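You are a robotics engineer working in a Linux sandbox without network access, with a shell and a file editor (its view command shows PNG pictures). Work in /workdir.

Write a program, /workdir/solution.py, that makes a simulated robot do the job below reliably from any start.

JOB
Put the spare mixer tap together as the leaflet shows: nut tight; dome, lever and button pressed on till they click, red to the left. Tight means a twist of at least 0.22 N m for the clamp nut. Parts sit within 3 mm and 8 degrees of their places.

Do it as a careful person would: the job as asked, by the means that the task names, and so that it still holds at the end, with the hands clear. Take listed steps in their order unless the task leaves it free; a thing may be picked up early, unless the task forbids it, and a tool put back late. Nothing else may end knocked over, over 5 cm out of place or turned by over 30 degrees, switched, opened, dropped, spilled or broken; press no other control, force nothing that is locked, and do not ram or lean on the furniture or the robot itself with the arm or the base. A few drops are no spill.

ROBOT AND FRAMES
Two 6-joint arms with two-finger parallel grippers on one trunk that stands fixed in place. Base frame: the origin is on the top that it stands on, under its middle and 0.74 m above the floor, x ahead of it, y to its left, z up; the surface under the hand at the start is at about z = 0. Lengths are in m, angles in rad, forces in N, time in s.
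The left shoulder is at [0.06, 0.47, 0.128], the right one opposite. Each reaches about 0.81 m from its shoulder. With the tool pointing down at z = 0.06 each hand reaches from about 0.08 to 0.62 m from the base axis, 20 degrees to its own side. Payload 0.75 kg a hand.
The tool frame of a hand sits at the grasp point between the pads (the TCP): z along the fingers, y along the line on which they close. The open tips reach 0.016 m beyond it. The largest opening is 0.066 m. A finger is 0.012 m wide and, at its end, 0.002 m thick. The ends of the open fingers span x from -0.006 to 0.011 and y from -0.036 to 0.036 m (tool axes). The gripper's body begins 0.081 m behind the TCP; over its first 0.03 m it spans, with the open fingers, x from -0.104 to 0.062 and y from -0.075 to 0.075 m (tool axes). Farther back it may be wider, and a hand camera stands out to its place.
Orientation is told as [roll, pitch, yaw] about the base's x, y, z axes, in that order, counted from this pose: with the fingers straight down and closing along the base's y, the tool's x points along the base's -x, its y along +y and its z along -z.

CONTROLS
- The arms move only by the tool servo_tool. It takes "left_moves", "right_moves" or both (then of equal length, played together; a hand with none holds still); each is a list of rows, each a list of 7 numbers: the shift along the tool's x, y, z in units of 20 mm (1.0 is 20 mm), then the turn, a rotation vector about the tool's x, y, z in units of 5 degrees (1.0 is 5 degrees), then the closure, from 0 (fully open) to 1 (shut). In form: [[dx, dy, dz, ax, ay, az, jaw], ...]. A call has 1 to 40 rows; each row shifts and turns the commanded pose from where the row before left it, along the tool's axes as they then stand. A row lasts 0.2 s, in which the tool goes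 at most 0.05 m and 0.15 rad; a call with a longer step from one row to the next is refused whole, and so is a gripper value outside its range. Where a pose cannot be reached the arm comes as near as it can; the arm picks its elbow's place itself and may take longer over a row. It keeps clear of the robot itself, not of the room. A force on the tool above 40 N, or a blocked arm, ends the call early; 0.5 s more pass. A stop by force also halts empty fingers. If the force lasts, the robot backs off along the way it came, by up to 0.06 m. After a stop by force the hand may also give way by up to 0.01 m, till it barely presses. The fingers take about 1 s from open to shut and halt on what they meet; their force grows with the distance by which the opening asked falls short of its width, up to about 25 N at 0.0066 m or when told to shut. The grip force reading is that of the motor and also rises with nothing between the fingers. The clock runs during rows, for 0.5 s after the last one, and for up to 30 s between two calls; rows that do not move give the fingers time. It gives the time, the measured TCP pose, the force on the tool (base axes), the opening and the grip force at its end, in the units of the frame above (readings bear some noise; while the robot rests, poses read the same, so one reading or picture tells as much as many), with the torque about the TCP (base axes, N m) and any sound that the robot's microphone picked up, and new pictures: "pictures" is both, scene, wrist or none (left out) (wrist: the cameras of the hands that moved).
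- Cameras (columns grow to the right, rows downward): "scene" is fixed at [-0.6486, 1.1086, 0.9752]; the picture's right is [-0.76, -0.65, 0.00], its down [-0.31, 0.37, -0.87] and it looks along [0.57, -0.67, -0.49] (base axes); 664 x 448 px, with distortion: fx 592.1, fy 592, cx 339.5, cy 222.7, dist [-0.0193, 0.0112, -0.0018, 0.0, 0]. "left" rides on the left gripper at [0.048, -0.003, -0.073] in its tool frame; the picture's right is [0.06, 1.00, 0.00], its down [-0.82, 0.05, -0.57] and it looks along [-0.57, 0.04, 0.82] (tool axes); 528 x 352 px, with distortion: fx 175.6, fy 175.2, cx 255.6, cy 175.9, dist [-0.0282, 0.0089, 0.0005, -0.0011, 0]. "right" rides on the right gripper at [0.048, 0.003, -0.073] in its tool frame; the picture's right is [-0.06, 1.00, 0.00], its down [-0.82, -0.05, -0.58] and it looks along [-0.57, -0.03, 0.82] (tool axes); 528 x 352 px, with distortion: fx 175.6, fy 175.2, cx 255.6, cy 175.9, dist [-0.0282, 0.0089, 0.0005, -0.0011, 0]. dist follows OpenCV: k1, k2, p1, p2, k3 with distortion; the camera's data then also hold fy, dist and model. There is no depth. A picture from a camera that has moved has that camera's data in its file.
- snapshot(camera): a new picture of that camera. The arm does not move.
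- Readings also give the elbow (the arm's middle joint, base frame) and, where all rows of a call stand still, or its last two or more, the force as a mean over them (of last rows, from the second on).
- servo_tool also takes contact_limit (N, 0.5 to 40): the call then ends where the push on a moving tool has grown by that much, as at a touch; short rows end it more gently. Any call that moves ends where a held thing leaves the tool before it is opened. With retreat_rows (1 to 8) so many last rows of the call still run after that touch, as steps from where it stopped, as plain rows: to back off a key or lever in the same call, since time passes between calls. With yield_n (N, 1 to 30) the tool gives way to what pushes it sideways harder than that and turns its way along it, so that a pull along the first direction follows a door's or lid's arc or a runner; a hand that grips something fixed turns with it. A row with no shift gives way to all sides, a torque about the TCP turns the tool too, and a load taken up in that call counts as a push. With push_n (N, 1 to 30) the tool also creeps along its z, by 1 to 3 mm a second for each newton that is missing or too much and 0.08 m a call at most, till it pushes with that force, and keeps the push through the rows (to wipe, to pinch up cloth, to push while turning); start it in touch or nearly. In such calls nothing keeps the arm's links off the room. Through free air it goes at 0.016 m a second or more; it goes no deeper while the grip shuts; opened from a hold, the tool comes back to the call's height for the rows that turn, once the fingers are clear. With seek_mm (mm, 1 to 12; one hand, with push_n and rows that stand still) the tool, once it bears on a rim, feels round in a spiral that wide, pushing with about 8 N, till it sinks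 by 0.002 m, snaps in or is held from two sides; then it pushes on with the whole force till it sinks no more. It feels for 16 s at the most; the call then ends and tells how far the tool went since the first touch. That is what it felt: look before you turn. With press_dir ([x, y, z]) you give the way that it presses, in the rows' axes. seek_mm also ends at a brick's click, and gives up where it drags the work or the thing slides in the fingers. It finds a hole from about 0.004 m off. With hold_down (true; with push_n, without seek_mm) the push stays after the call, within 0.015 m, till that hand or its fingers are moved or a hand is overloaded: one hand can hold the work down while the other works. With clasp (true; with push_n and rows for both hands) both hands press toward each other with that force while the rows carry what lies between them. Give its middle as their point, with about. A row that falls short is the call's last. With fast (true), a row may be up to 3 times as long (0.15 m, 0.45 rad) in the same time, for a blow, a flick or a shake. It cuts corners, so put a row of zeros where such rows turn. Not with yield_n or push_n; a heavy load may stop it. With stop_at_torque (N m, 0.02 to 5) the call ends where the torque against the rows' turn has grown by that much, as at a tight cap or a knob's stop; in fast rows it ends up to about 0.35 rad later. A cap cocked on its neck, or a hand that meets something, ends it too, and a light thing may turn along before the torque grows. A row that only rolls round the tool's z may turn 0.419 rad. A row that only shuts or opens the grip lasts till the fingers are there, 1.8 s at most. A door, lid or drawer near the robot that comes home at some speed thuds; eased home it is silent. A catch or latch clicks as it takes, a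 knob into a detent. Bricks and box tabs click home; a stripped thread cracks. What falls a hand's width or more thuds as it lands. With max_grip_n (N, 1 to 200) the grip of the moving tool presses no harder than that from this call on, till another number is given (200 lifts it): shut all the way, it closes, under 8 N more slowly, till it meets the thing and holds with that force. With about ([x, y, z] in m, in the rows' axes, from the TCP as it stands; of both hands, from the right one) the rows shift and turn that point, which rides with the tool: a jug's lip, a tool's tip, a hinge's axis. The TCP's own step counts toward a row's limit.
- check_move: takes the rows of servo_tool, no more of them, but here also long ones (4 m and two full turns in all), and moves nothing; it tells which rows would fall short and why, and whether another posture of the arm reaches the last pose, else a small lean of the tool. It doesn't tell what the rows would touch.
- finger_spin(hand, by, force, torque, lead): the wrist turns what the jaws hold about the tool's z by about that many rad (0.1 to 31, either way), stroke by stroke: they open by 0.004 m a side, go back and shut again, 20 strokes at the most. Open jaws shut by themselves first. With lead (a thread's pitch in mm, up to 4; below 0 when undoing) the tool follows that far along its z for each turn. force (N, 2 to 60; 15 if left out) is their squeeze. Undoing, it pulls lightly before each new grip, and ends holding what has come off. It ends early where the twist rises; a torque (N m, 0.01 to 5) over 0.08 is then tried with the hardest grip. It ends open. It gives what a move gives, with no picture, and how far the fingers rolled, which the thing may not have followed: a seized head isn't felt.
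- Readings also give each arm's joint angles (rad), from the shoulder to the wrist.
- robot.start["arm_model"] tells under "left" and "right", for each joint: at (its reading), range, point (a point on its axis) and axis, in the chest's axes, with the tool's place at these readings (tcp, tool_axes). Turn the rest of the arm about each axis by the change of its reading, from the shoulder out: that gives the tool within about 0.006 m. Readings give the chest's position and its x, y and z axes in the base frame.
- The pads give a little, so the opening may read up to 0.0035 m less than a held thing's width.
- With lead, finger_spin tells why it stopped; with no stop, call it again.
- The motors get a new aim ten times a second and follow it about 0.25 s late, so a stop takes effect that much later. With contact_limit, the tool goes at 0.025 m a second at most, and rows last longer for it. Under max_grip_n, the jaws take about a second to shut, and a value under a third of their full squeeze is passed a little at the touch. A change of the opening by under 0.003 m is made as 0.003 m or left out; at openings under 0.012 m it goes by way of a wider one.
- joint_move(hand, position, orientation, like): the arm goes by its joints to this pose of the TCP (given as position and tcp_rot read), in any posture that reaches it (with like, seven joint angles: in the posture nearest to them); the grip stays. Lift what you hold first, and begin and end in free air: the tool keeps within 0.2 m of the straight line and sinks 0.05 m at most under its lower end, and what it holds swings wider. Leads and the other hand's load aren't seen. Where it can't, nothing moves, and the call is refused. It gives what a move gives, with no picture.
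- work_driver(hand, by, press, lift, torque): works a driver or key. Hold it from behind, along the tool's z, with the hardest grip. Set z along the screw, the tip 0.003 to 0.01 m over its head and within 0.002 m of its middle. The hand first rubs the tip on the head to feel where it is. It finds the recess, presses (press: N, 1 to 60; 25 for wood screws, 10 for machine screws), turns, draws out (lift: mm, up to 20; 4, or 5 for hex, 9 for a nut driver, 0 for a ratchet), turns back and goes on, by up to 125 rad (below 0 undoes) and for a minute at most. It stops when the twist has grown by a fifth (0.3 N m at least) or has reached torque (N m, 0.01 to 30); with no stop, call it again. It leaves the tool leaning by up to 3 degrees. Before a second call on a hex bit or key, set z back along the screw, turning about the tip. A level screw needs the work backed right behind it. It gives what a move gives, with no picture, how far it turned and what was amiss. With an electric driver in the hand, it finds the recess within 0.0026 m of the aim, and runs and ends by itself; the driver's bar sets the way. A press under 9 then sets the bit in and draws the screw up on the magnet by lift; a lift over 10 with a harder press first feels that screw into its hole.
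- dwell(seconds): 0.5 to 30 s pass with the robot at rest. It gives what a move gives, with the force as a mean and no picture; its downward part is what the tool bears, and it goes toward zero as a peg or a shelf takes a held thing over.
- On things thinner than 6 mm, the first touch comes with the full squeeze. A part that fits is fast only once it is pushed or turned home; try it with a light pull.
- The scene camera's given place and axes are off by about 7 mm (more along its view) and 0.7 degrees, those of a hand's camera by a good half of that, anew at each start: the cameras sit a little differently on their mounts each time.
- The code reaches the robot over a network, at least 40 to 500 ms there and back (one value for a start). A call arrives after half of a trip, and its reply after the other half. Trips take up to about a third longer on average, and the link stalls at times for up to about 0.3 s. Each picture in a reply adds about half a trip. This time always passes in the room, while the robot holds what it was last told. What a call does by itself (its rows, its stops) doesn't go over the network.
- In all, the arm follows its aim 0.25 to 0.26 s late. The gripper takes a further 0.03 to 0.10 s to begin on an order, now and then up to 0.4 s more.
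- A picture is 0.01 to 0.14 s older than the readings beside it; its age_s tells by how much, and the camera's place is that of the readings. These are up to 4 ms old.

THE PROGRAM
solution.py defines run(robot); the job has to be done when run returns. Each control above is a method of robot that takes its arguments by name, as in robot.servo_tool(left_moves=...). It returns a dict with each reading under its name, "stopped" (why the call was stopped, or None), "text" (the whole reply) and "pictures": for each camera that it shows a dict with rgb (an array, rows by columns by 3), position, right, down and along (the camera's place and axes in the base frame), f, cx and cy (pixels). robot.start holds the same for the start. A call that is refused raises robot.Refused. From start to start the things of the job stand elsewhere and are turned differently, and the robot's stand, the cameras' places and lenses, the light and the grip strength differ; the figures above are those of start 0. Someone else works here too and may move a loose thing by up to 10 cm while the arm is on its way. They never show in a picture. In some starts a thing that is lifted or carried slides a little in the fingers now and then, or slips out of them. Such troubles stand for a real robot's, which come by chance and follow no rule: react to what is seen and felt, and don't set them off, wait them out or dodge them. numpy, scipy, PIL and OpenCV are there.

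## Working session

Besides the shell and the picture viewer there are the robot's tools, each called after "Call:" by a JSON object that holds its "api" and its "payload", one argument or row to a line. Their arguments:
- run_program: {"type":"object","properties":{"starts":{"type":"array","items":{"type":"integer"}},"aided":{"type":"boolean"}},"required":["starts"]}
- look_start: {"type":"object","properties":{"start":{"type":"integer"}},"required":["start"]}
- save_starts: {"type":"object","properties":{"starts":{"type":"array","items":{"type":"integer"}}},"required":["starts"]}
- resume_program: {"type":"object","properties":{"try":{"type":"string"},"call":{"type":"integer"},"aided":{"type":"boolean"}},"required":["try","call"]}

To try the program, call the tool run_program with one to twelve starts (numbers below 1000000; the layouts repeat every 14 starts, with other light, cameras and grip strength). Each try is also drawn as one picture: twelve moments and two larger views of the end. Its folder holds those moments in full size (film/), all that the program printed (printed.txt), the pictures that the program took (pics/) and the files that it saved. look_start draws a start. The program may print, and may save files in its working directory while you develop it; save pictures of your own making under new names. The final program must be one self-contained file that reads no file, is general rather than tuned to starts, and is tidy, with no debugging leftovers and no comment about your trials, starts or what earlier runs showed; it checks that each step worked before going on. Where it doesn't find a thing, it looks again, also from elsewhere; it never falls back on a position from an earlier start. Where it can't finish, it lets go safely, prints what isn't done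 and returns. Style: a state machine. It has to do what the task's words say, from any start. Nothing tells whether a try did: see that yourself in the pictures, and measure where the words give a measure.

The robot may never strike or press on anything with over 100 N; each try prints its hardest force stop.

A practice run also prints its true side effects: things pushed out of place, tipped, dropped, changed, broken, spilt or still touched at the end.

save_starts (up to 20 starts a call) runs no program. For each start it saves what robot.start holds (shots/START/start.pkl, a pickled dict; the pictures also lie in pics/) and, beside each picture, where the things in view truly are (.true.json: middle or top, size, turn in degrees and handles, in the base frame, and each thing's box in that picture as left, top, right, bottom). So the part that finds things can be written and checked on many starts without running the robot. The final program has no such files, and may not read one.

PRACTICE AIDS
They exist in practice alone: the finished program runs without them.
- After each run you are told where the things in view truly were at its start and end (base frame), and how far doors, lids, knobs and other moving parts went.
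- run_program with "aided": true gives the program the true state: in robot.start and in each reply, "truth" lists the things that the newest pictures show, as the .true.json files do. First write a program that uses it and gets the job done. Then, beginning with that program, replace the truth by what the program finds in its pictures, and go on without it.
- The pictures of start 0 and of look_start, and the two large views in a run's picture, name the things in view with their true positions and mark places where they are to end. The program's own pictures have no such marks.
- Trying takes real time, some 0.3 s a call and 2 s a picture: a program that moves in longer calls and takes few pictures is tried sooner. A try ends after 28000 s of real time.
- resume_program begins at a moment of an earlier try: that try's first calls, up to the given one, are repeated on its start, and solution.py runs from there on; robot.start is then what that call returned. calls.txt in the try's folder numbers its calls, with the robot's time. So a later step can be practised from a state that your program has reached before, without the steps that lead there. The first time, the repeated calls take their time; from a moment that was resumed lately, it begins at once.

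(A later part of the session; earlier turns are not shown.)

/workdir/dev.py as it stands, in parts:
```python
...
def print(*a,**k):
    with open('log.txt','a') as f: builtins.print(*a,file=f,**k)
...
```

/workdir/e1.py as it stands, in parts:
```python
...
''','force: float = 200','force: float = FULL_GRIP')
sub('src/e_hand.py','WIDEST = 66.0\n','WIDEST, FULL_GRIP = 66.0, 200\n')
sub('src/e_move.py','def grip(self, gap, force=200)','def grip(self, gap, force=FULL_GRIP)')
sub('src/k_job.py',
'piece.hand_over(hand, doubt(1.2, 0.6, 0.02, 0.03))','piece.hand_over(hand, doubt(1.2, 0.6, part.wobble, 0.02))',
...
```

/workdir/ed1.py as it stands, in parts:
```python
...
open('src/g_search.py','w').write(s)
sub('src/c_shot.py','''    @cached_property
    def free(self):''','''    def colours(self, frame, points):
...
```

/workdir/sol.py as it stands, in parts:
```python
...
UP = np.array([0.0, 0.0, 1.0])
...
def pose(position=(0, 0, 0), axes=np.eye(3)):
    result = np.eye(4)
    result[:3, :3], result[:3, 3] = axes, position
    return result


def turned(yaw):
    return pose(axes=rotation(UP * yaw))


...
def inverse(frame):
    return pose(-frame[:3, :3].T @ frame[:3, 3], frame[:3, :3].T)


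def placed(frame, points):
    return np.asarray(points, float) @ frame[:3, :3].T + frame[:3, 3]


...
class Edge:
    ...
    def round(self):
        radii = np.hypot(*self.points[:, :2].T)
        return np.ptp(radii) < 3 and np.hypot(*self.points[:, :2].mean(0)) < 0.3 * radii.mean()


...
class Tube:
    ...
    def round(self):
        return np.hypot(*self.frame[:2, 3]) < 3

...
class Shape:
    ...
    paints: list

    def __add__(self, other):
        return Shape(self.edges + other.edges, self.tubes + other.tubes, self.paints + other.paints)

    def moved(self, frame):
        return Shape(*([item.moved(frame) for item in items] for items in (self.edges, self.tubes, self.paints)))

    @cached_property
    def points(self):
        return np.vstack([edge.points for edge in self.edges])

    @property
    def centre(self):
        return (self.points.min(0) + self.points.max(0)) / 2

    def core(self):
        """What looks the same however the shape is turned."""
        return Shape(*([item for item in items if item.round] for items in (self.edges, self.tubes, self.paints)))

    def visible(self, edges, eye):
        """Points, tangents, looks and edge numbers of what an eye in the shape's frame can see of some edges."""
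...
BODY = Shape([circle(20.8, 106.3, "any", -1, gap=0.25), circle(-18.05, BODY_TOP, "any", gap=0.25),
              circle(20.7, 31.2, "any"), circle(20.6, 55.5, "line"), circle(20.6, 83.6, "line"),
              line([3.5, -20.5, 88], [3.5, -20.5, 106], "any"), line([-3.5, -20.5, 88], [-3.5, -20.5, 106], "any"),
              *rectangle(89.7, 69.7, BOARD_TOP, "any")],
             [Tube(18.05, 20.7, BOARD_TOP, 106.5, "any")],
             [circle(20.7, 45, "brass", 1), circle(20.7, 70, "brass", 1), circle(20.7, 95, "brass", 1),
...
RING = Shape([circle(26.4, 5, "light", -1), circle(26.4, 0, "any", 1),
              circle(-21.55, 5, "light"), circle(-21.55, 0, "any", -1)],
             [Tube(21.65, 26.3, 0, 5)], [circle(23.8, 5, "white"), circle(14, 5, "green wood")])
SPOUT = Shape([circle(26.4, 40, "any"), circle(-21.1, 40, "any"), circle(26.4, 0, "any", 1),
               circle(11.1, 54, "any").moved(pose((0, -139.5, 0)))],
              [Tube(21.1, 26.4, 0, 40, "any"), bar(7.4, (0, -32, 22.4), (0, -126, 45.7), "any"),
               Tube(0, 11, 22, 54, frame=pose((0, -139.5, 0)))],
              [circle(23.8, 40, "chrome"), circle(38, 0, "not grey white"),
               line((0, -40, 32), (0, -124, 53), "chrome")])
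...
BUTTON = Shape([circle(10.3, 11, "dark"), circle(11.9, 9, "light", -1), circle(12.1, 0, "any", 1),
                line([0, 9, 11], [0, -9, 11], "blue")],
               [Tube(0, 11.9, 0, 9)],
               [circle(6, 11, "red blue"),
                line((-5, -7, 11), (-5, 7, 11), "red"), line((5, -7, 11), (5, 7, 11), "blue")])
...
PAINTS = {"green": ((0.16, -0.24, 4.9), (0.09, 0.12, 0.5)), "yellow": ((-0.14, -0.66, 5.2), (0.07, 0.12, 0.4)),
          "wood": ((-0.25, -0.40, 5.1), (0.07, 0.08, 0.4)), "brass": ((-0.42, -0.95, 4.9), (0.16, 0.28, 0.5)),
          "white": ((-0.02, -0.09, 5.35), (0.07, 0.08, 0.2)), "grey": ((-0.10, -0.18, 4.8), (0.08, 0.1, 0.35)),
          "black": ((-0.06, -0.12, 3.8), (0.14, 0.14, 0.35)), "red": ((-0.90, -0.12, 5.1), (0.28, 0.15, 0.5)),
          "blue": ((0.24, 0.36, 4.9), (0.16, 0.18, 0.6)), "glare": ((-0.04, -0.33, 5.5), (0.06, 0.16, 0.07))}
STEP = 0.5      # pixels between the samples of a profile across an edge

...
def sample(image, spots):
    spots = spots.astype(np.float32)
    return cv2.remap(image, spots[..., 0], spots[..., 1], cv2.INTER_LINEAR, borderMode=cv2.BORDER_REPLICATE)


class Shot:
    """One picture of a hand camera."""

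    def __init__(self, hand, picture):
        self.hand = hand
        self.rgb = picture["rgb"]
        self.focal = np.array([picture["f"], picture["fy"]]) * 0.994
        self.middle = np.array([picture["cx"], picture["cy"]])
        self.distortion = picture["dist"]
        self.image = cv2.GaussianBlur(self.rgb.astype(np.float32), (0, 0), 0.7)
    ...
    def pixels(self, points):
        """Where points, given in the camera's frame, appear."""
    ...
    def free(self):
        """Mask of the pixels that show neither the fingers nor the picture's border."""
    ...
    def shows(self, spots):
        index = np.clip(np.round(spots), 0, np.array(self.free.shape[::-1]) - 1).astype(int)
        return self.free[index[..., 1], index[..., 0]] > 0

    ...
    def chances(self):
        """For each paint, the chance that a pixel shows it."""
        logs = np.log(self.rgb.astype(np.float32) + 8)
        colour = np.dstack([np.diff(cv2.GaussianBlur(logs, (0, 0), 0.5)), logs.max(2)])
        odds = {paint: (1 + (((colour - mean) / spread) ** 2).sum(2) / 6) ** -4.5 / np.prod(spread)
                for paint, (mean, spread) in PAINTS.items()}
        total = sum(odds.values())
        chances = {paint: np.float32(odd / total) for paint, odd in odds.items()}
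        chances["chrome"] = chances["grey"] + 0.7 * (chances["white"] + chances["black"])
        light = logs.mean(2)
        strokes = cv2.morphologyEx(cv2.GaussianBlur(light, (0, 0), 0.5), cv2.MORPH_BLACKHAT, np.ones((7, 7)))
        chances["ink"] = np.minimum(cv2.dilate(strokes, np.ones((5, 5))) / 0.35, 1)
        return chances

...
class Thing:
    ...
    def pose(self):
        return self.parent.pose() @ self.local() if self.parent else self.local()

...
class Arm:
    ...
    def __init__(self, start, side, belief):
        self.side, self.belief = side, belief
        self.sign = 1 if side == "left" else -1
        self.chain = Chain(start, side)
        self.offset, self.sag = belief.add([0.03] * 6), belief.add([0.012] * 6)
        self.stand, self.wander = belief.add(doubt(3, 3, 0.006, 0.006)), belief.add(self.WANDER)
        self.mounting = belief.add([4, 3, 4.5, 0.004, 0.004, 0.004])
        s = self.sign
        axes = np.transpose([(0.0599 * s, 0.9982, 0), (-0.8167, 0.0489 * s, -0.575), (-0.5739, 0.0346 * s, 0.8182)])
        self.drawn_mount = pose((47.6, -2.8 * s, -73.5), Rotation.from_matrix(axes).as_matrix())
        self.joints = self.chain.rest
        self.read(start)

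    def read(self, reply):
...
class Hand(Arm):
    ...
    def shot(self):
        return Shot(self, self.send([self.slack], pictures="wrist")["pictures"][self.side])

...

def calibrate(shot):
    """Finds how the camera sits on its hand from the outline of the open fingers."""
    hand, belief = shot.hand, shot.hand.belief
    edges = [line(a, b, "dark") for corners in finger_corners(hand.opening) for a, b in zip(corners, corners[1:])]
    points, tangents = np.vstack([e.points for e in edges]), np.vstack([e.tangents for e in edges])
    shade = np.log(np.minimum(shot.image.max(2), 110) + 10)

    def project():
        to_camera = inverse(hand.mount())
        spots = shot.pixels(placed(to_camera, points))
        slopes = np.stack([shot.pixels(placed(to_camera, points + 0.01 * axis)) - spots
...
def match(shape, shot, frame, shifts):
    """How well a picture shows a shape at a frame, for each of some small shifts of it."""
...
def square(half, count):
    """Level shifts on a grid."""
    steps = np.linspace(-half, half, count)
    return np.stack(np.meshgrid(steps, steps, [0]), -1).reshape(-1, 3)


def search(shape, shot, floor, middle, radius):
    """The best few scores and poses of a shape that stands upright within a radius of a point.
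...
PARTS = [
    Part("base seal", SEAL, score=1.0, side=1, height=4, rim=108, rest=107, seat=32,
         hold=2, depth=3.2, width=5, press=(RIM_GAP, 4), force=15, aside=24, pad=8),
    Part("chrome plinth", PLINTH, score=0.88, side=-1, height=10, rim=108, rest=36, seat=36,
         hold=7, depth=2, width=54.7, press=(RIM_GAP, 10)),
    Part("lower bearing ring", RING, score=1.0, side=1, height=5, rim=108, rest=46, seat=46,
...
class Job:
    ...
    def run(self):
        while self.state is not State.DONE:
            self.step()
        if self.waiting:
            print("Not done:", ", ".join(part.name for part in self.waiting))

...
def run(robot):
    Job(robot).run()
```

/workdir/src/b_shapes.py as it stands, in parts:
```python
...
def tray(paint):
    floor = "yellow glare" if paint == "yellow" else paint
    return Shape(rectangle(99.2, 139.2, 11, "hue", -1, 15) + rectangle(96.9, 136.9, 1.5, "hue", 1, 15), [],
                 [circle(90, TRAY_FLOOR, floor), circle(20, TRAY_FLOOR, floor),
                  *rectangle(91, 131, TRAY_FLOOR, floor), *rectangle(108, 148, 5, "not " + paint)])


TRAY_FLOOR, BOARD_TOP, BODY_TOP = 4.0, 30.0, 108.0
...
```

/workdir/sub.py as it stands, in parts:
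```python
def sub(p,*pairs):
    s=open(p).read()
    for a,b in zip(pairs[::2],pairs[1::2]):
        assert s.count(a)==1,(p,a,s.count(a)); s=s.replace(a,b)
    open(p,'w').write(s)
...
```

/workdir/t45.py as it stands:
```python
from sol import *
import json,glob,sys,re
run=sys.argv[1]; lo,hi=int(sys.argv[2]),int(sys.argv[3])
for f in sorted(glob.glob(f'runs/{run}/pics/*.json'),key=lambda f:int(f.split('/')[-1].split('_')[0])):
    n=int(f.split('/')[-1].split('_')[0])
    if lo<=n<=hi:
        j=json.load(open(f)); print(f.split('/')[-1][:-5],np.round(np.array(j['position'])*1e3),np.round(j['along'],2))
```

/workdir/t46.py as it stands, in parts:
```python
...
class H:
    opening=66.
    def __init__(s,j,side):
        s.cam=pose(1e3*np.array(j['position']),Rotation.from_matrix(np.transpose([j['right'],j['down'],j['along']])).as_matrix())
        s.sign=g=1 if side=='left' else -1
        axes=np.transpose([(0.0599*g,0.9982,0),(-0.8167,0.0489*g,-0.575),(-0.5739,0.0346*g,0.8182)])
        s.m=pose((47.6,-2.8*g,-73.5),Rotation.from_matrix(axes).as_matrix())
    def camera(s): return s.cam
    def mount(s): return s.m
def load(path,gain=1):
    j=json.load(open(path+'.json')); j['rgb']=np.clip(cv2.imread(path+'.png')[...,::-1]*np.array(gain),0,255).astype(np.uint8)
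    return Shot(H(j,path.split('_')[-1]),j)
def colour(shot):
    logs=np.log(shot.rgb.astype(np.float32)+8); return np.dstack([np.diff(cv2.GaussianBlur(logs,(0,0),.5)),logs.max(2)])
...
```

```bash
cd /workdir && grep -n -A12 "^def tray" src/b_shapes.py && cat > t48.py <<'EOF'
from t46 import *
def tray_colour(s,paint):
    r=search(tray(paint),s,lambda p:np.zeros(len(p)),np.array([340.,0,0]),500)
    if not r or r[0][0]<.6: return None
    pts=square(1,15)*[85,125,0]+UP*TRAY_FLOOR
    spots=s.pixels(placed(inverse(s.hand.camera())@r[0][1],pts)); ok=s.shows(spots)
    if ok.sum()<60: return None
    return np.r_[np.median(sample(colour(s),spots[None,ok])[0],0)-PAINTS[paint][0],r[0][0]]
def one(run):
    out=run[5:]; res=[]
    for side,paint in (('left','green'),('right','yellow')):
        fs=[f[:-5] for f in sorted(glob.glob(f'{run}/pics/*_{side}.json'))]
        js=[json.load(open(f+'.json')) for f in fs]
        fs=[f for f,j in zip(fs,js) if j['position'][2]>.26 and abs(j['along'][1])<.08 and abs(j['position'][1])>.1][:5]
        cs=[tray_colour(load(f),paint) for f in fs]; first=cs[0]; cs=np.array([c for c in cs if c is not None])
        out+=f' | {side[0]} {first} n{len(cs)} med {np.median(cs,0)[:2]} sd {cs.std(0)[:2]}'; res.append(np.median(cs,0))
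    return out,res
if __name__=='__main__':
    from multiprocessing import Pool
    A=[]
    for out,res in Pool(2).imap(one,sorted(glob.glob('runs/092_*')+glob.glob('runs/088_*'))): print(out); A.append(res)
    print(np.mean(A,0),np.median(A,0),np.std(A,0))
EOF
timeout 560 python t48.py
```

```text
161:def tray(paint):
162-    floor = "yellow glare" if paint == "yellow" else paint
163-    return Shape(rectangle(99.2, 139.2, 11, "hue", -1, 15) + rectangle(96.9, 136.9, 1.5, "hue", 1, 15), [],
164-                 [circle(90, TRAY_FLOOR, floor), circle(20, TRAY_FLOOR, floor),
165-                  *rectangle(91, 131, TRAY_FLOOR, floor), *rectangle(108, 148, 5, "not " + paint)])
166-
167-
168-TRAY_FLOOR, BOARD_TOP, BODY_TOP = 4.0, 30.0, 108.0
169-
170-BODY = Shape([circle(20.8, 106.3, "any", -1, gap=0.25), circle(-18.05, BODY_TOP, "any", gap=0.25),
171-              circle(20.7, 31.2, "any"), circle(20.6, 55.5, "line"), circle(20.6, 83.6, "line"),
172-              line([3.5, -20.5, 88], [3.5, -20.5, 106], "any"), line([-3.5, -20.5, 88], [-3.5, -20.5, 106], "any"),
173-              *rectangle(89.7, 69.7, BOARD_TOP, "any")],
088_start73 | l [ 0.04  0.06 -0.    0.82] n5 med [0.05 0.07] sd [0.01 0.01] | r [-0.01  0.06 -0.05  0.72] n5 med [-0.    0.14] sd [0.   0.03]
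088_start74 | l [-0.01 -0.01 -0.02  0.75] n5 med [-0.01 -0.02] sd [0.01 0.01] | r [-0.05  0.02  0.03  0.64] n5 med [-0.04  0.06] sd [0.01 0.04]
088_start75 | l [-0.03 -0.02  0.02  1.04] n5 med [-0.04  0.  ] sd [0.01 0.01] | r [-0.02  0.1  -0.08  1.06] n4 med [-0.02  0.09] sd [0.   0.03]
088_start76 | l [-0.04  0.01  0.03  0.79] n5 med [-0.03  0.01] sd [0.01 0.01] | r [-0.03  0.04  0.16  1.02] n5 med [-0.02  0.07] sd [0.   0.02]
088_start77 | l [ 0.    0.01 -0.02  0.84] n5 med [-0.02  0.03] sd [0.01 0.01] | r [-0.02  0.07  0.05  0.83] n5 med [0.   0.18] sd [0.01 0.05]
088_start78 | l [-0.04  0.    0.26  0.83] n3 med [-0.04  0.01] sd [0.01 0.01] | r [-0.03  0.06  0.11  0.79] n5 med [-0.02  0.09] sd [0.01 0.02]
088_start79 | l [ 0.   -0.01  0.09  0.7 ] n5 med [-0.01  0.01] sd [0.01 0.01] | r [-0.01  0.02  0.16  0.65] n5 med [-0.   0.1] sd [0.01 0.03]
088_start80 | l [0.04 0.08 0.03 0.78] n5 med [0.04 0.08] sd [0.01 0.01] | r [0.02 0.13 0.03 0.77] n5 med [0.03 0.15] sd [0.   0.03]
088_start81 | l [-0.07 -0.01  0.08  0.75] n5 med [-0.06 -0.02] sd [0.01 0.01] | r [-0.05  0.02 -0.04  0.75] n5 med [-0.02  0.1 ] sd [0.01 0.03]
088_start82 | l [-0.   -0.04  0.1   0.79] n5 med [ 0.   -0.04] sd [0. 0.] | r [-0.05 -0.03  0.03  0.73] n5 med [-0.04  0.03] sd [0.01 0.03]
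088_start83 | l [-0.03  0.05  0.28  0.71] n3 med [-0.03  0.05] sd [0.01 0.01] | r [-0.03  0.1   0.13  0.74] n5 med [-0.01  0.18] sd [0.01 0.03]
088_start84 | l [0.03 0.03 0.26 0.81] n5 med [0.02 0.05] sd [0.01 0.01] | r [0.04 0.11 0.12 0.97] n5 med [0.05 0.18] sd [0.   0.03]
092_start85 | l [ 0.04 -0.02 -0.02  0.68] n5 med [0.03 0.  ] sd [0.01 0.01] | r [-0.01  0.    0.14  0.97] n5 med [0.01 0.11] sd [0.01 0.05]
092_start86 | l [ 0.   -0.01  0.04  0.84] n5 med [-0.01  0.01] sd [0.01 0.01] | r [0.   0.09 0.01 0.68] n5 med [0.02 0.15] sd [0.01 0.03]
092_start87 | l [-0.07 -0.02  0.07  0.79] n5 med [-0.07 -0.02] sd [0.   0.01] | r [-0.    0.05 -0.02  0.71] n5 med [0.01 0.11] sd [0.   0.03]
092_start88 | l [0.03 0.05 0.22 0.66] n4 med [0.02 0.07] sd [0.01 0.01] | r [0.03 0.1  0.14 0.65] n4 med [0.05 0.2 ] sd [0.01 0.05]
numpy/_core/fromnumeric.py:3860: RuntimeWarning: Mean of empty slice.
  return _methods._mean(a, axis=axis, dtype=dtype,
numpy/_core/_methods.py:144: RuntimeWarning: invalid value encountered in scalar divide
  ret = ret.dtype.type(ret / rcount)
multiprocessing.pool.RemoteTraceback: 
"""
Traceback (most recent call last):
  File "/workdir/t48.py", line 16, in one
    out+=f' | {side[0]} {first} n{len(cs)} med {np.median(cs,0)[:2]} sd {cs.std(0)[:2]}'; res.append(np.median(cs,0))
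                                                ~~~~~~~~~~~~~~~^^^^
IndexError: invalid index to scalar variable.
"""

The above exception was the direct cause of the following exception:

Traceback (most recent call last):
  File "/workdir/t48.py", line 21, in <module>
    for out,res in Pool(2).imap(one,sorted(glob.glob('runs/092_*')+glob.glob('runs/088_*'))): print(out); A.append(res)
                   ~~~~~~~~~~~~^^^^^^^^^^^^^^^^^^^^^^^^^^^^^^^^^^^^^^^^^^^^^^^^^^^^^^^^^^^^^
IndexError: invalid index to scalar variable.
```

```bash
cd /workdir && cat > t49.py <<'EOF'
from t46 import *
def wood(s):
    c=colour(s)[:140][s.free[:140]>0]; m=np.median(c,0)
    return m
A=[]
for run in sorted(glob.glob('runs/092_*')+glob.glob('runs/088_*')):
    out=run[5:]; res=[]
    for side in ('left','right'):
        m=wood(load(f'{run}/pics/000_{side}'))-PAINTS['wood'][0]; out+=f' | {side[0]} {m}'; res.append(m)
    print(out); A.append(res)
print(np.mean(A,0),np.median(A,0),np.std(A,0))
EOF
python t49.py; python - <<'EOF'
import cv2,numpy as np
P='/workdir/runs/092_start%d/pics/000_%s.png'
ims=[np.hstack([cv2.imread(P%(n,s)) for s in ('left','right')]) for n in (89,90,88)]
cv2.imwrite('/workdir/v/a.png',np.vstack(ims))
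EOF
```

```text
088_start73 | l [ 0.06  0.09 -0.08] | r [ 0.05  0.04 -0.04]
088_start74 | l [ 0.02 -0.   -0.04] | r [ 0.01 -0.    0.02]
088_start75 | l [-0.01  0.01  0.02] | r [ 0.03  0.03 -0.12]
088_start76 | l [0.   0.02 0.01] | r [ 0.03 -0.02  0.15]
088_start77 | l [ 0.01  0.03 -0.04] | r [0.06 0.03 0.02]
088_start78 | l [0.01 0.04 0.25] | r [ 0.03 -0.    0.1 ]
088_start79 | l [0.02 0.01 0.05] | r [ 0.04 -0.01  0.16]
088_start80 | l [ 0.07  0.07 -0.08] | r [ 0.08  0.07 -0.04]
088_start81 | l [ 0.   -0.    0.03] | r [ 0.02 -0.03 -0.02]
088_start82 | l [ 0.04 -0.03  0.05] | r [ 0.   -0.08  0.01]
088_start83 | l [0.04 0.08 0.28] | r [0.01 0.03 0.13]
088_start84 | l [0.08 0.07 0.2 ] | r [0.11 0.06 0.14]
092_start85 | l [ 0.04  0.01 -0.1 ] | r [0.04 0.01 0.06]
092_start86 | l [0.02 0.02 0.05] | r [ 0.06 -0.01 -0.  ]
092_start87 | l [-0.04 -0.01  0.06] | r [ 0.06  0.02 -0.  ]
092_start88 | l [0.08 0.09 0.16] | r [0.1  0.03 0.16]
092_start89 | l [-0.08 -0.05  0.16] | r [ 0.05 -0.03  0.28]
092_start90 | l [ 0.02  0.03 -0.  ] | r [ 0.15  0.07 -0.23]
092_start91 | l [ 0.04  0.05 -0.04] | r [ 0.07  0.01 -0.04]
092_start92 | l [0.07 0.07 0.12] | r [0.06 0.05 0.11]
092_start93 | l [ 0.07 -0.    0.22] | r [ 0.05 -0.07  0.18]
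092_start94 | l [-0.01  0.02 -0.2 ] | r [-0.01 -0.02  0.08]
092_start95 | l [ 0.05  0.05 -0.04] | r [ 0.06  0.01 -0.12]
092_start96 | l [0.02 0.08 0.06] | r [0.04 0.02 0.05]
[[0.03 0.03 0.05]
 [0.05 0.01 0.04]] [[0.02 0.03 0.04]
 [0.05 0.01 0.03]] [[0.04 0.04 0.12]
 [0.03 0.04 0.11]]
```

View /workdir/v/a.png

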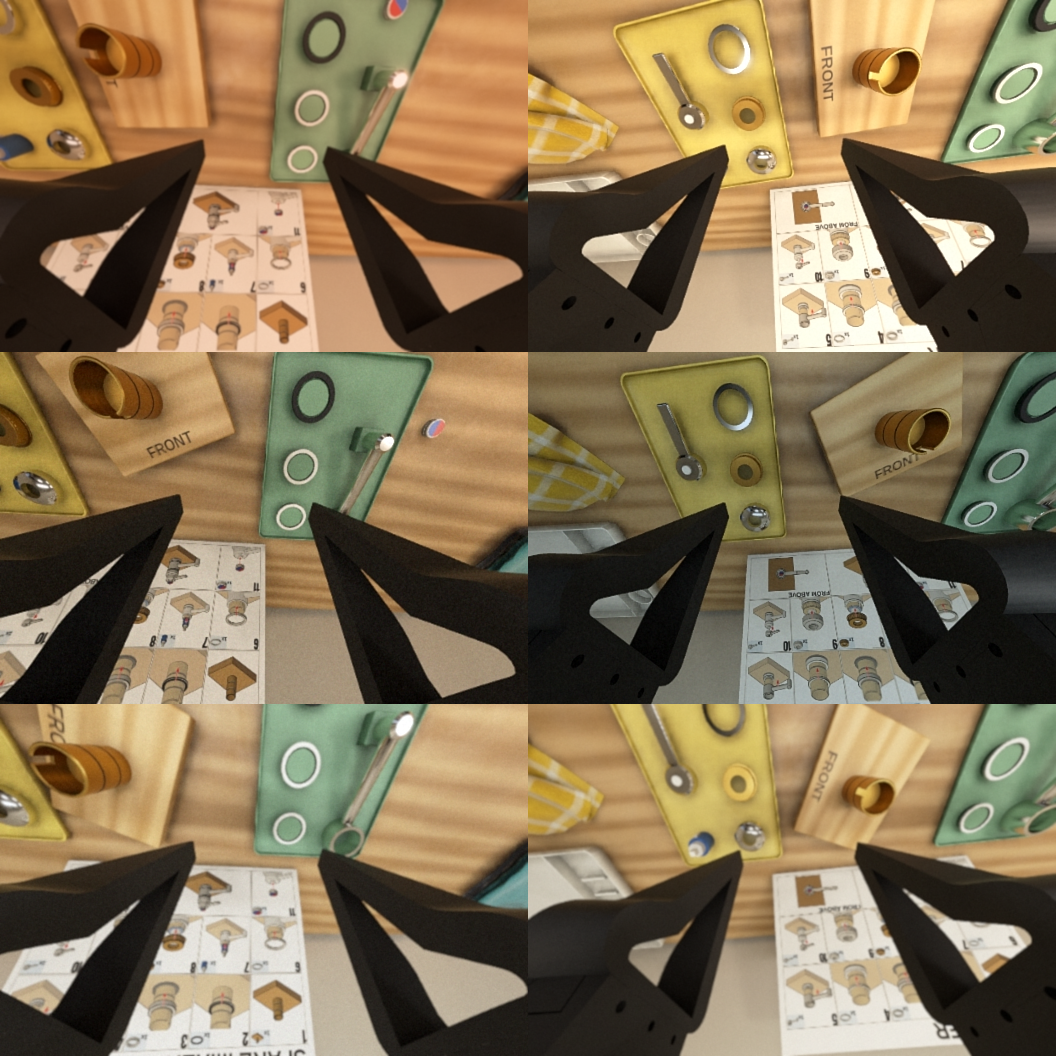

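```bash
cd /workdir && cat > t50.py <<'EOF'
from t46 import *
def wood(s):
    c=colour(s)[:140][s.free[:140]>0]; m=np.median(c,0)
    for _ in range(5):
        w=np.exp(-.5*(((c-m)/PAINTS['wood'][1])**2).sum(1)); m=w@c/w.sum()
    return m-PAINTS['wood'][0]
def balanced(path,cast,bright):
    s=load(path)
    g=np.array([cast[0],0,-cast[1]]); g=g-g.mean()*0-bright*cast[2]
    rgb=s.rgb.astype(np.float32)
    k=np.clip((255-rgb)/30,0,1)
    j=json.load(open(path+'.json')); j['rgb']=np.clip((rgb+8)*np.exp(g*k)-8,0,255)
    return Shot(s.hand,j)
BIAS=np.array([0,0,0.04])
def one(run):
    res={}; casts=[]
    for side,sg in (('left',1),('right',-1)):
        cast=wood(load(f'{run}/pics/000_{side}'))-BIAS; casts.append(cast)
        fs=[f[:-5] for f in sorted(glob.glob(f'{run}/pics/*_{side}.json'),key=lambda f:int(f.split('/')[-1].split('_')[0]))]
        js=[json.load(open(f+'.json')) for f in fs]
        f=[f for f,j in zip(fs,js) if j['position'][2]>.26 and abs(j['along'][1])<.08 and abs(j['position'][1])>.2][0]
        shots=[load(f),balanced(f,cast,0),balanced(f,cast,1)]
        for part in PARTS:
            if part.side==sg and 'upper' not in part.name and part.shape is not BUTTON:
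                rs=[search(part.shape,s,lambda p:np.full(len(p),4.+part.pad),np.array([340.,250*sg,0]),200) for s in shots]
                k=2 if part.shape is RING else 1
                res[part.name]=[(r[0][0],r[k][0] if len(r)>k else 0) if r else (0,0) for r in rs]
    return run,casts,res
if __name__=='__main__':
    from multiprocessing import Pool
    import pickle
    R=[]
    for r in Pool(2).imap(one,sorted(glob.glob('runs/092_*')+glob.glob('runs/088_*'))): R.append(r); print(r[0][5:],*r[1])
    pickle.dump(R,open('wb.pkl','wb'))
    print(np.mean([r[1] for r in R],0))
    for part in PARTS:
        if part.name in R[0][2]:
            A=np.array([r[2][part.name] for r in R])
            print(part.name,part.score)
            for k,n in enumerate(('raw','cast','cast+light')): print('    %-10s'%n,'true',np.sort(A[:,k,0])[:5],'med %.2f'%np.median(A[:,k,0]),'false',np.sort(A[:,k,1])[-3:])
EOF
timeout 570 python t50.py
```

```text
088_start73 [ 0.04  0.08 -0.06] [ 0.02  0.06 -0.05]
088_start74 [-0.   -0.01 -0.03] [-0.02  0.01 -0.  ]
088_start75 [-0.03  0.    0.05] [ 0.01  0.03 -0.13]
088_start76 [-0.02  0.01  0.05] [ 0.   -0.    0.15]
088_start77 [-0.01  0.02 -0.  ] [0.02 0.04 0.01]
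088_start78 [-0.01  0.02  0.27] [-0.    0.01  0.08]
088_start79 [ 0.01 -0.    0.08] [0.02 0.01 0.13]
088_start80 [ 0.05  0.06 -0.06] [ 0.05  0.08 -0.05]
088_start81 [-0.02 -0.01  0.03] [-0.02 -0.01 -0.07]
088_start82 [ 0.02 -0.04  0.08] [-0.02 -0.07 -0.01]
088_start83 [0.02 0.07 0.26] [-0.01  0.05  0.08]
088_start84 [0.06 0.06 0.21] [0.07 0.08 0.11]
092_start85 [ 0.02 -0.   -0.08] [0.03 0.01 0.07]
092_start86 [0.   0.01 0.07] [ 0.04  0.01 -0.02]
092_start87 [-0.07 -0.02  0.09] [ 0.03  0.03 -0.03]
092_start88 [0.07 0.08 0.18] [0.05 0.04 0.12]
092_start89 [-0.1  -0.06  0.2 ] [ 0.01 -0.01  0.25]
092_start90 [0.01 0.02 0.06] [ 0.12  0.09 -0.24]
092_start91 [ 0.03  0.04 -0.01] [ 0.03  0.01 -0.04]
092_start92 [0.04 0.05 0.11] [0.04 0.06 0.08]
092_start93 [ 0.05 -0.02  0.22] [ 0.03 -0.04  0.13]
092_start94 [-0.03  0.01 -0.16] [-0.03  0.01  0.08]
092_start95 [ 0.02  0.04 -0.03] [ 0.04  0.03 -0.16]
092_start96 [0.   0.07 0.11] [0.02 0.03 0.02]
[[0.01 0.02 0.07]
 [0.02 0.02 0.02]]
base seal 1.0
    raw        true [0.65 0.72 0.74 0.79 0.8 ] med 0.86 false [0.85 0.86 0.87]
    cast       true [0.65 0.76 0.78 0.8  0.82] med 0.86 false [0.84 0.86 0.88]
    cast+light true [0.71 0.8  0.82 0.83 0.84] med 0.87 false [0.85 0.85 0.89]
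chrome plinth 0.88
    raw        true [0.4  0.41 0.43 0.44 0.46] med 0.55 false [0.53 0.54 0.74]
    cast       true [0.46 0.48 0.5  0.51 0.51] med 0.55 false [0.54 0.54 0.74]
    cast+light true [0.46 0.49 0.5  0.51 0.51] med 0.55 false [0.53 0.55 0.74]
lower bearing ring 1.0
    raw        true [0.8  1.07 1.1  1.12 1.14] med 1.27 false [0.89 0.89 0.92]
    cast       true [0.95 1.06 1.12 1.14 1.15] med 1.23 false [0.85 0.85 0.85]
    cast+light true [1.05 1.07 1.07 1.09 1.18] med 1.28 false [0.86 0.86 0.87]
swivel spout 0.8
    raw        true [0.52 0.91 0.94 0.97 0.97] med 1.04 false [0.66 0.68 0.69]
    cast       true [0.83 0.92 0.93 0.95 0.97] med 1.05 false [0.66 0.68 0.7 ]
    cast+light true [0.93 0.97 0.99 0.99 1.03] med 1.07 false [0.68 0.72 0.72]
cartridge 0.68
    raw        true [0.58 0.84 0.85 0.88 0.88] med 0.92 false [0.5  0.51 0.52]
    cast       true [0.56 0.73 0.77 0.87 0.88] med 0.91 false [0.5  0.51 0.52]
    cast+light true [0.58 0.79 0.8  0.87 0.87] med 0.92 false [0.5  0.5  0.52]
clamp nut 0.9
    raw        true [0.91 0.94 0.98 1.03 1.06] med 1.16 false [0.79 0.81 0.96]
    cast       true [0.94 0.96 1.03 1.08 1.08] med 1.21 false [0.79 0.83 0.97]
    cast+light true [0.79 0.92 0.96 1.04 1.08] med 1.21 false [0.83 0.9  0.97]
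chrome dome 0.76
    raw        true [0.93 0.93 0.94 0.94 0.95] med 1.02 false [0.83 0.85 0.89]
    cast       true [0.78 0.93 0.95 0.95 0.95] med 1.01 false [0.8  0.86 0.92]
    cast+light true [0.86 0.95 0.95 0.97 0.97] med 1.02 false [0.84 0.86 0.99]
lever 0.85
    raw        true [0.69 0.71 0.72 0.73 0.73] med 0.84 false [0.64 0.65 0.66]
    cast       true [0.65 0.66 0.69 0.73 0.76] med 0.85 false [0.63 0.65 0.65]
    cast+light true [0.65 0.66 0.71 0.74 0.76] med 0.84 false [0.62 0.64 0.67]
```

Call:
{"api": "save_starts", "payload": {
  "starts": [500,501,502,503,504,505,506,507,508,509,510,511,512,513,514,515,516,517,518,519]
}}

```text
shots/500: start.pkl, pics/000_scene.true.json, pics/000_right.true.json, pics/000_left.true.json
shots/501: start.pkl, pics/000_scene.true.json, pics/000_right.true.json, pics/000_left.true.json
shots/502: start.pkl, pics/000_scene.true.json, pics/000_right.true.json, pics/000_left.true.json
shots/503: start.pkl, pics/000_scene.true.json, pics/000_right.true.json, pics/000_left.true.json
shots/504: start.pkl, pics/000_scene.true.json, pics/000_right.true.json, pics/000_left.true.json
shots/505: start.pkl, pics/000_scene.true.json, pics/000_right.true.json, pics/000_left.true.json
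shots/506: start.pkl, pics/000_scene.true.json, pics/000_right.true.json, pics/000_left.true.json
shots/507: start.pkl, pics/000_scene.true.json, pics/000_right.true.json, pics/000_left.true.json
shots/508: start.pkl, pics/000_scene.true.json, pics/000_right.true.json, pics/000_left.true.json
shots/509: start.pkl, pics/000_scene.true.json, pics/000_right.true.json, pics/000_left.true.json
shots/510: start.pkl, pics/000_scene.true.json, pics/000_right.true.json, pics/000_left.true.json
shots/511: start.pkl, pics/000_scene.true.json, pics/000_right.true.json, pics/000_left.true.json
shots/512: start.pkl, pics/000_scene.true.json, pics/000_right.true.json, pics/000_left.true.json
shots/513: start.pkl, pics/000_scene.true.json, pics/000_right.true.json, pics/000_left.true.json
shots/514: start.pkl, pics/000_scene.true.json, pics/000_right.true.json, pics/000_left.true.json
shots/515: start.pkl, pics/000_scene.true.json, pics/000_right.true.json, pics/000_left.true.json
shots/516: start.pkl, pics/000_scene.true.json, pics/000_right.true.json, pics/000_left.true.json
shots/517: start.pkl, pics/000_scene.true.json, pics/000_right.true.json, pics/000_left.true.json
shots/518: start.pkl, pics/000_scene.true.json, pics/000_right.true.json, pics/000_left.true.json
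shots/519: start.pkl, pics/000_scene.true.json, pics/000_right.true.json, pics/000_left.true.json
```

Call:
{"api": "save_starts", "payload": {
  "starts": [520,521,522,523,524,525,526,527,528,529,530,531,532,533,534,535,536,537,538,539]
}}

```text
shots/520: start.pkl, pics/000_scene.true.json, pics/000_right.true.json, pics/000_left.true.json
shots/521: start.pkl, pics/000_scene.true.json, pics/000_right.true.json, pics/000_left.true.json
shots/522: start.pkl, pics/000_scene.true.json, pics/000_right.true.json, pics/000_left.true.json
shots/523: start.pkl, pics/000_scene.true.json, pics/000_right.true.json, pics/000_left.true.json
shots/524: start.pkl, pics/000_scene.true.json, pics/000_right.true.json, pics/000_left.true.json
shots/525: start.pkl, pics/000_scene.true.json, pics/000_right.true.json, pics/000_left.true.json
shots/526: start.pkl, pics/000_scene.true.json, pics/000_right.true.json, pics/000_left.true.json
shots/527: start.pkl, pics/000_scene.true.json, pics/000_right.true.json, pics/000_left.true.json
shots/528: start.pkl, pics/000_scene.true.json, pics/000_right.true.json, pics/000_left.true.json
shots/529: start.pkl, pics/000_scene.true.json, pics/000_right.true.json, pics/000_left.true.json
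shots/530: start.pkl, pics/000_scene.true.json, pics/000_right.true.json, pics/000_left.true.json
shots/531: start.pkl, pics/000_scene.true.json, pics/000_right.true.json, pics/000_left.true.json
shots/532: start.pkl, pics/000_scene.true.json, pics/000_right.true.json, pics/000_left.true.json
shots/533: start.pkl, pics/000_scene.true.json, pics/000_right.true.json, pics/000_left.true.json
shots/534: start.pkl, pics/000_scene.true.json, pics/000_right.true.json, pics/000_left.true.json
shots/535: start.pkl, pics/000_scene.true.json, pics/000_right.true.json, pics/000_left.true.json
shots/536: start.pkl, pics/000_scene.true.json, pics/000_right.true.json, pics/000_left.true.json
shots/537: start.pkl, pics/000_scene.true.json, pics/000_right.true.json, pics/000_left.true.json
shots/538: start.pkl, pics/000_scene.true.json, pics/000_right.true.json, pics/000_left.true.json
shots/539: start.pkl, pics/000_scene.true.json, pics/000_right.true.json, pics/000_left.true.json
```

Call:
{"api": "save_starts", "payload": {
  "starts": [540,541,542,543,544,545,546,547,548,549,550,551,552,553,554,555,556,557,558,559]
}}

```text
shots/540: start.pkl, pics/000_scene.true.json, pics/000_right.true.json, pics/000_left.true.json
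shots/541: start.pkl, pics/000_scene.true.json, pics/000_right.true.json, pics/000_left.true.json
shots/542: start.pkl, pics/000_scene.true.json, pics/000_right.true.json, pics/000_left.true.json
shots/543: start.pkl, pics/000_scene.true.json, pics/000_right.true.json, pics/000_left.true.json
shots/544: start.pkl, pics/000_scene.true.json, pics/000_right.true.json, pics/000_left.true.json
shots/545: start.pkl, pics/000_scene.true.json, pics/000_right.true.json, pics/000_left.true.json
shots/546: start.pkl, pics/000_scene.true.json, pics/000_right.true.json, pics/000_left.true.json
shots/547: start.pkl, pics/000_scene.true.json, pics/000_right.true.json, pics/000_left.true.json
shots/548: start.pkl, pics/000_scene.true.json, pics/000_right.true.json, pics/000_left.true.json
shots/549: start.pkl, pics/000_scene.true.json, pics/000_right.true.json, pics/000_left.true.json
shots/550: start.pkl, pics/000_scene.true.json, pics/000_right.true.json, pics/000_left.true.json
shots/551: start.pkl, pics/000_scene.true.json, pics/000_right.true.json, pics/000_left.true.json
shots/552: start.pkl, pics/000_scene.true.json, pics/000_right.true.json, pics/000_left.true.json
shots/553: start.pkl, pics/000_scene.true.json, pics/000_right.true.json, pics/000_left.true.json
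shots/554: start.pkl, pics/000_scene.true.json, pics/000_right.true.json, pics/000_left.true.json
shots/555: start.pkl, pics/000_scene.true.json, pics/000_right.true.json, pics/000_left.true.json
shots/556: start.pkl, pics/000_scene.true.json, pics/000_right.true.json, pics/000_left.true.json
shots/557: start.pkl, pics/000_scene.true.json, pics/000_right.true.json, pics/000_left.true.json
shots/558: start.pkl, pics/000_scene.true.json, pics/000_right.true.json, pics/000_left.true.json
shots/559: start.pkl, pics/000_scene.true.json, pics/000_right.true.json, pics/000_left.true.json
```

```bash
cd /workdir && python - <<'EOF'
import json
print(json.load(open('shots/500/pics/000_left.true.json')).__class__, str(json.load(open('shots/500/pics/000_left.true.json')))[:500])
EOF
cat > t51.py <<'EOF'
from t46 import *
from t50 import wood
import pickle
SH={'base seal':0,'chrome plinth':1,'bearing ring':2,'swivel spout':3,'tap cartridge':5,'clamp nut':6,'chrome dome':7,'tap lever':8,'index button':9}
OFF={'swivel spout':62.5,'tap lever':32.5,'tap cartridge':1.5}
MEAN=np.array([.015,.02,.08])
def variant(path,shift,mode):
    s=load(path)
    logs=np.log(s.rgb.astype(np.float32)+8)
    g=np.array([shift[0],0,-shift[1]])-shift[2]
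    if mode=='keep': g=g*np.clip((255-s.rgb.astype(np.float32))/30,0,1)
    s.rgb=np.minimum(np.exp(logs+g)-8,255)
    return s
def one(n):
    rows=[]
    for side,sg in (('left',1),('right',-1)):
        path=f'shots/{n}/pics/000_{side}'; s=load(path); cast=wood(s)-MEAN
        dead=cast-np.clip(cast,[-.03,-.03,-.1],[.03,.03,.1])
        V=[s,variant(path,cast*[1,1,0],'plain'),variant(path,dead*[1,1,0],'plain'),variant(path,cast,'plain'),variant(path,cast,'keep'),variant(path,dead,'keep'),variant(path,cast*[1,1,.5],'plain')]
        T=json.load(open(path+'.true.json')); T=T['things'] if isinstance(T,dict) else T
        for t in T:
            if 'yaw' not in t: continue
            c=np.array(t['centre'])*1e3
            if t['name'] in SH:
                part=PARTS[SH[t['name']]]; shape=part.shape; z=t['foot_top_z'][0]*1e3
                if part.side!=sg: continue
            elif t['name']=='tap body': shape,z=BODY,0
            elif t['name']==('green tray' if sg>0 else 'yellow tray'): shape,z=tray(t['name'].split()[0]),0
            else: continue
            fr=pose((c[0],c[1],z))@turned(np.radians(t['yaw']))@pose((0,OFF.get(t['name'],0),0))
            pts=s.pixels(placed(inverse(s.hand.camera())@fr,shape.points))
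            if s.shows(pts).mean()<(.9 if t['name'] in SH else .5): continue
            sc=[]
            for v in V:
                sh=square(30,31); best=0; f=fr
                m=match(shape,v,fr,sh); f=pose(sh[m.argmax()])@fr
                sc.append(max(match(shape,v,f@turned(y),square(3,7)).max() for y in np.linspace(-.08,.08,5)))
            rows.append((n,side,t['name'],cast,sc))
    return rows
if __name__=='__main__':
    from multiprocessing import Pool
    R=sum(Pool(2).map(one,range(500,560)),[]); pickle.dump(R,open('wb2.pkl','wb'))
    C={(r[0],r[1]):r[3] for r in R}; A=np.array(list(C.values())); print(A.mean(0),A.std(0))
    for k,c in sorted(C.items(),key=lambda kv:-np.linalg.norm(kv[1]/A.std(0)))[:10]: print(k,c)
    for name in sorted({r[2] for r in R}):
        S=np.array([r[4] for r in R if r[2]==name]); print('%-14s'%name,len(S),'min',S.min(0),'p10',np.percentile(S,10,0),'med',np.median(S,0))
EOF
timeout 570 python t51.py
```

```text
<class 'dict'> {'time_s': 0.0, 'things': [{'name': 'tap body', 'centre': [0.331, -0.007, 0.054], 'size': [0.18, 0.14, 0.108], 'yaw': 109.0, 'tilt': 0, 'foot_top_z': [0.0, 0.108], 'box': [44, -10, 234, 148]}, {'name': 'base seal', 'centre': [0.252, 0.191, 0.014], 'size': [0.054, 0.054, 0.004], 'yaw': -90.0, 'tilt': 0, 'foot_top_z': [0.012, 0.016], 'box': [282, -8, 331, 39]}, {'name': 'chrome plinth', 'centre': [0.249, -0.229, 0.009], 'size': [0.054, 0.054, 0.01], 'yaw': -84.0, 'tilt': 0, 'foot_top_z': [0.004, 0
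[ 0.   -0.    0.02] [0.04 0.04 0.11]
(506, 'left') [ 0.08  0.07 -0.33]
(552, 'left') [0.14 0.04 0.09]
(518, 'left') [-0.12 -0.07  0.08]
(544, 'right') [-0.04 -0.1  -0.26]
(557, 'left') [ 0.06  0.12 -0.06]
(507, 'left') [-0.03 -0.04 -0.31]
(557, 'right') [0.04 0.09 0.17]
(523, 'left') [0.08 0.05 0.19]
(533, 'left') [ 0.02 -0.04  0.3 ]
(550, 'left') [0.03 0.09 0.15]
base seal      41 min [0.69 0.63 0.69 0.82 0.82 0.78 0.79] p10 [0.94 0.92 0.96 0.97 0.97 0.98 0.96] med [1.17 1.16 1.17 1.27 1.27 1.21 1.22]
bearing ring   102 min [0.97 0.95 0.97 1.01 0.96 0.97 0.97] p10 [1.18 1.15 1.18 1.24 1.19 1.19 1.21] med [1.28 1.29 1.3  1.33 1.33 1.3  1.32]
chrome dome    48 min [0.72 0.82 0.8  0.85 0.85 0.8  0.85] p10 [0.85 0.89 0.88 0.93 0.93 0.89 0.92] med [0.96 0.97 0.96 0.98 0.98 0.96 0.97]
chrome plinth  40 min [0.6  0.61 0.6  0.61 0.61 0.6  0.61] p10 [0.99 0.99 0.99 0.98 0.98 0.99 0.98] med [1.19 1.2  1.19 1.19 1.19 1.19 1.2 ]
clamp nut      60 min [0.76 0.74 0.76 0.74 0.81 0.76 0.76] p10 [1.12 1.15 1.12 1.15 1.14 1.12 1.15] med [1.24 1.25 1.25 1.25 1.25 1.24 1.25]
green tray     60 min [0.62 0.62 0.62 0.62 0.62 0.62 0.62] p10 [0.67 0.68 0.68 0.68 0.68 0.68 0.68] med [0.78 0.78 0.79 0.79 0.79 0.79 0.78]
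index button   41 min [0.15 0.15 0.15 0.15 0.15 0.15 0.15] p10 [0.69 0.49 0.56 0.53 0.53 0.58 0.51] med [1.14 1.17 1.14 1.16 1.17 1.16 1.17]
swivel spout   3 min [0.95 0.97 0.97 0.99 0.99 0.97 0.98] p10 [0.96 0.97 0.97 0.99 0.99 0.97 0.98] med [1.   1.   1.   1.02 1.02 1.   1.01]
tap body       115 min [0.66 0.71 0.69 0.71 0.71 0.69 0.71] p10 [0.83 0.86 0.86 0.86 0.86 0.86 0.86] med [0.99 1.   0.99 1.   1.   0.99 1.  ]
tap cartridge  8 min [0.69 0.74 0.73 0.74 0.74 0.74 0.74] p10 [0.73 0.75 0.74 0.76 0.76 0.75 0.76] med [0.82 0.81 0.82 0.84 0.83 0.84 0.82]
tap lever      44 min [0.84 0.88 0.84 0.95 0.82 0.82 0.91] p10 [0.9  0.99 0.94 1.   0.96 0.93 1.01] med [1.02 1.06 1.05 1.06 1.04 1.05 1.07]
yellow tray    60 min [0.55 0.55 0.55 0.54 0.48 0.52 0.54] p10 [0.67 0.69 0.67 0.69 0.67 0.67 0.69] med [0.75 0.75 0.75 0.76 0.75 0.74 0.75]
```

```bash
cd /workdir && cat > ed2.py <<'EOF'
from sub import *
sub('src/c_shot.py',
'''STEP = 0.5      # pixels''','''TABLE = (-0.235, -0.38, 5.18)
STEP = 0.5      # pixels''',
'''class Shot:
''','''def tones(rgb):
    """The colour of each pixel, told like those of the paints."""
    logs = np.log(np.float32(rgb) + 8)
    return np.dstack([np.diff(cv2.GaussianBlur(logs, (0, 0), 0.5)), logs.max(2)])


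class Shot:
''',
'''    @cached_property
    def chances(self):
        """For each paint, the chance that a pixel shows it."""
        logs = np.log(self.rgb.astype(np.float32) + 8)
        colour = np.dstack([np.diff(cv2.GaussianBlur(logs, (0, 0), 0.5)), logs.max(2)])
''','''    def white_balance(self):
        """The gains for red, green and blue that give the commonest colour beyond the fingers that of the table."""
        colours = tones(self.rgb)[:140][self.free[:140] > 0]
        mode = np.median(colours, 0)
        for _ in range(5):
            mode = np.average(colours, 0, np.exp(-0.5 * (((colours - mode) / PAINTS["wood"][1]) ** 2).sum(1)))
        green, blue, light = np.clip(mode - TABLE, [-0.2, -0.2, -0.45], [0.2, 0.2, 0.45])
        return np.exp(np.array([green, 0, -blue]) - light)

    @cached_property
    def chances(self):
        """For each paint, the chance that a pixel shows it."""
        colour = tones(np.minimum((self.rgb + 8.0) * self.hand.gains - 8, 255))
''',
'''        light = logs.mean(2)
''','''        light = np.log(np.float32(self.rgb) + 8).mean(2)
''')
sub('src/e_hand.py','''        self.joints = self.chain.rest
        self.read(start)''','''        self.gains = np.ones(3)     # the camera's white balance
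        self.joints = self.chain.rest
        self.read(start)''')
sub('src/k_job.py','''            calibrate(shot)
''','''            calibrate(shot)
            hand.gains = shot.white_balance()
''')
EOF
python ed2.py && cat src/*.py > sol.py && sed -i 's/    opening=66\./    opening=66.; gains=np.ones(3)/' t46.py && cat > t52.py <<'EOF'
from t46 import *
import pickle
R=pickle.load(open('wb2.pkl','rb'))
for r in R:
    if r[4][0]-r[4][3]>.08: print(r[0],r[1],r[2],r[3],np.array(r[4])[[0,3]])
s0=load('runs/092_start89/pics/000_left'); g=s0.white_balance(); print(g)
for n in (253,255,259):
    s=load(f'runs/092_start89/pics/{n}_left'); s.hand.gains=g
    print(n,[(round(float(a),2),*map(int,f[:2,3])) for a,f in search(SPOUT,s,lambda p:np.full(len(p),4.),np.array([340.,0,0]),500)])
EOF
python t52.py; grep -n -A5 "^BUTTON" src/b_shapes.py
```

```text
521 left bearing ring [ 0.01  0.01 -0.14] [1.34 1.25]
524 right tap lever [ 0.06  0.03 -0.11] [1.09 1.  ]
545 left index button [0.05 0.07 0.13] [1.02 0.92]
550 left index button [0.03 0.09 0.15] [0.7  0.53]
552 left bearing ring [0.14 0.04 0.09] [1.24 1.14]
553 left bearing ring [ 0.03  0.08 -0.05] [1.28 1.19]
557 left bearing ring [ 0.06  0.12 -0.06] [1.21 1.1 ]
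[0.76 0.85 0.92]
253 [(1.04, 449, 283), (0.58, 546, 184), (0.56, 352, 196)]
255 [(0.98, 458, 279), (0.7, 345, 193), (0.48, 300, -54)]
259 [(0.85, 442, 289), (0.7, 720, 212), (0.54, 349, 225)]
213:BUTTON = Shape([circle(10.3, 11, "dark"), circle(11.9, 9, "light", -1), circle(12.1, 0, "any", 1),
214-                line([0, 9, 11], [0, -9, 11], "blue")],
215-               [Tube(0, 11.9, 0, 9)],
216-               [circle(6, 11, "red blue"),
217-                line((-5, -7, 11), (-5, 7, 11), "red"), line((5, -7, 11), (5, 7, 11), "blue")])
218-
```

```bash
cd /workdir && python t45.py 092_start89 860 1000 | head -44; awk '$1%10==0 && $1>820 && $1<960 {printf "%s:%s ",$1,$2}' runs/092_start89/calls.txt; cat runs/092_start89/printed.txt
```

```text
861_left [107. 234. 270.] [ 0.42 -0.47 -0.78]
864_left [268. 362. 273.] [ 0.42 -0.44 -0.79]
867_left [159. 338. 271.] [ 0.43 -0.45 -0.78]
870_left [185. 192. 200.] [ 0.21  0.66 -0.72]
872_left [194. 198. 147.] [ 0.21  0.66 -0.72]
874_left [198. 205. 114.] [ 0.21  0.66 -0.73]
878_left [203. 203.  92.] [ 0.19  0.66 -0.73]
882_left [204. 201. 136.] [ 0.18  0.66 -0.73]
884_left [256.   0. 273.] [ 0.4  -0.59 -0.7 ]
889_left [236.  54. 271.] [ 0.32 -0.53 -0.79]
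892_right [236. -62. 282.] [ 0.57 -0.02 -0.82]
895_right [ 399. -128.  263.] [ 0.34  0.54 -0.77]
898_right [234. -20. 264.] [ 0.35  0.53 -0.77]
901_right [ 294. -108.  265.] [ 0.31  0.47 -0.83]
905_left [224.  47. 284.] [ 0.64  0.01 -0.77]
908_left [144. 134. 267.] [ 0.38 -0.5  -0.77]
911_left [315. 241. 275.] [ 0.38 -0.48 -0.79]
914_left [206. 227. 270.] [ 0.38 -0.49 -0.78]
917_right [324. -63. 281.] [ 0.57 -0.01 -0.82]
920_right [ 338. -281.  265.] [ 0.35  0.45 -0.82]
923_right [ 183. -160.  267.] [ 0.35  0.44 -0.83]
926_right [ 230. -259.  265.] [ 0.35  0.44 -0.83]
928_right [144. -64. 278.] [ 0.58 -0.02 -0.82]
931_left [313.  49. 288.] [ 0.64  0.01 -0.77]
934_left [223. 109. 268.] [ 0.45 -0.44 -0.78]
937_left [378. 240. 274.] [ 0.45 -0.42 -0.79]
940_left [270. 214. 271.] [ 0.45 -0.43 -0.78]
943_right [ 230. -253.  279.] [ 0.57 -0.01 -0.82]
946_right [ 380. -222.  265.] [ 0.34  0.45 -0.82]
950_right [224. -98. 269.] [ 0.35  0.44 -0.83]
953_right [ 272. -201.  266.] [ 0.35  0.44 -0.83]
956_left [131.  52. 283.] [ 0.64 -0.01 -0.77]
959_left [ 80. 204. 268.] [ 0.34 -0.53 -0.78]
962_left [262. 302. 274.] [ 0.34 -0.5  -0.8 ]
965_left [151. 296. 271.] [ 0.35 -0.51 -0.79]
970_left [194. 294. 195.] [ 0.51 -0.37 -0.78]
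972_left [196. 293. 155.] [ 0.49 -0.38 -0.79]
974_left [195. 294. 127.] [ 0.48 -0.39 -0.78]
977_left [195. 292.  96.] [ 0.47 -0.39 -0.79]
981_left [195. 292. 140.] [ 0.47 -0.4  -0.79]
987_right [ 339. -160.  314.] [-0.5   0.82 -0.28]
989_right [ 335. -124.  324.] [-0.47  0.82 -0.32]
991_right [ 332. -102.  327.] [-0.46  0.82 -0.35]
993_right [333. -89. 328.] [-0.45  0.82 -0.35]
830:1998.3 840:2026.3 850:2046.7 860:2071.7 870:2097.0 880:2119.7 890:2146.2 900:2164.7 910:2181.4 920:2210.2 930:2223.2 940:2252.2 950:2272.1 swivel spout, find: the swivel spout is nowhere to be seen
swivel spout, pick: stopped in row 8 (left hand): the held thing left the tool; the commanded pose is now the measured one
lever, carry: stopped in row 5 (right hand): the held thing left the tool; the commanded pose is now the measured one
index button, pick: the hand has met something
index button, pick: the fingers do not hold it
index button, carry: the fingers do not hold it
index button, set: the index button is not seen where it should be
index button, carry: the index button is not seen where it should be
```

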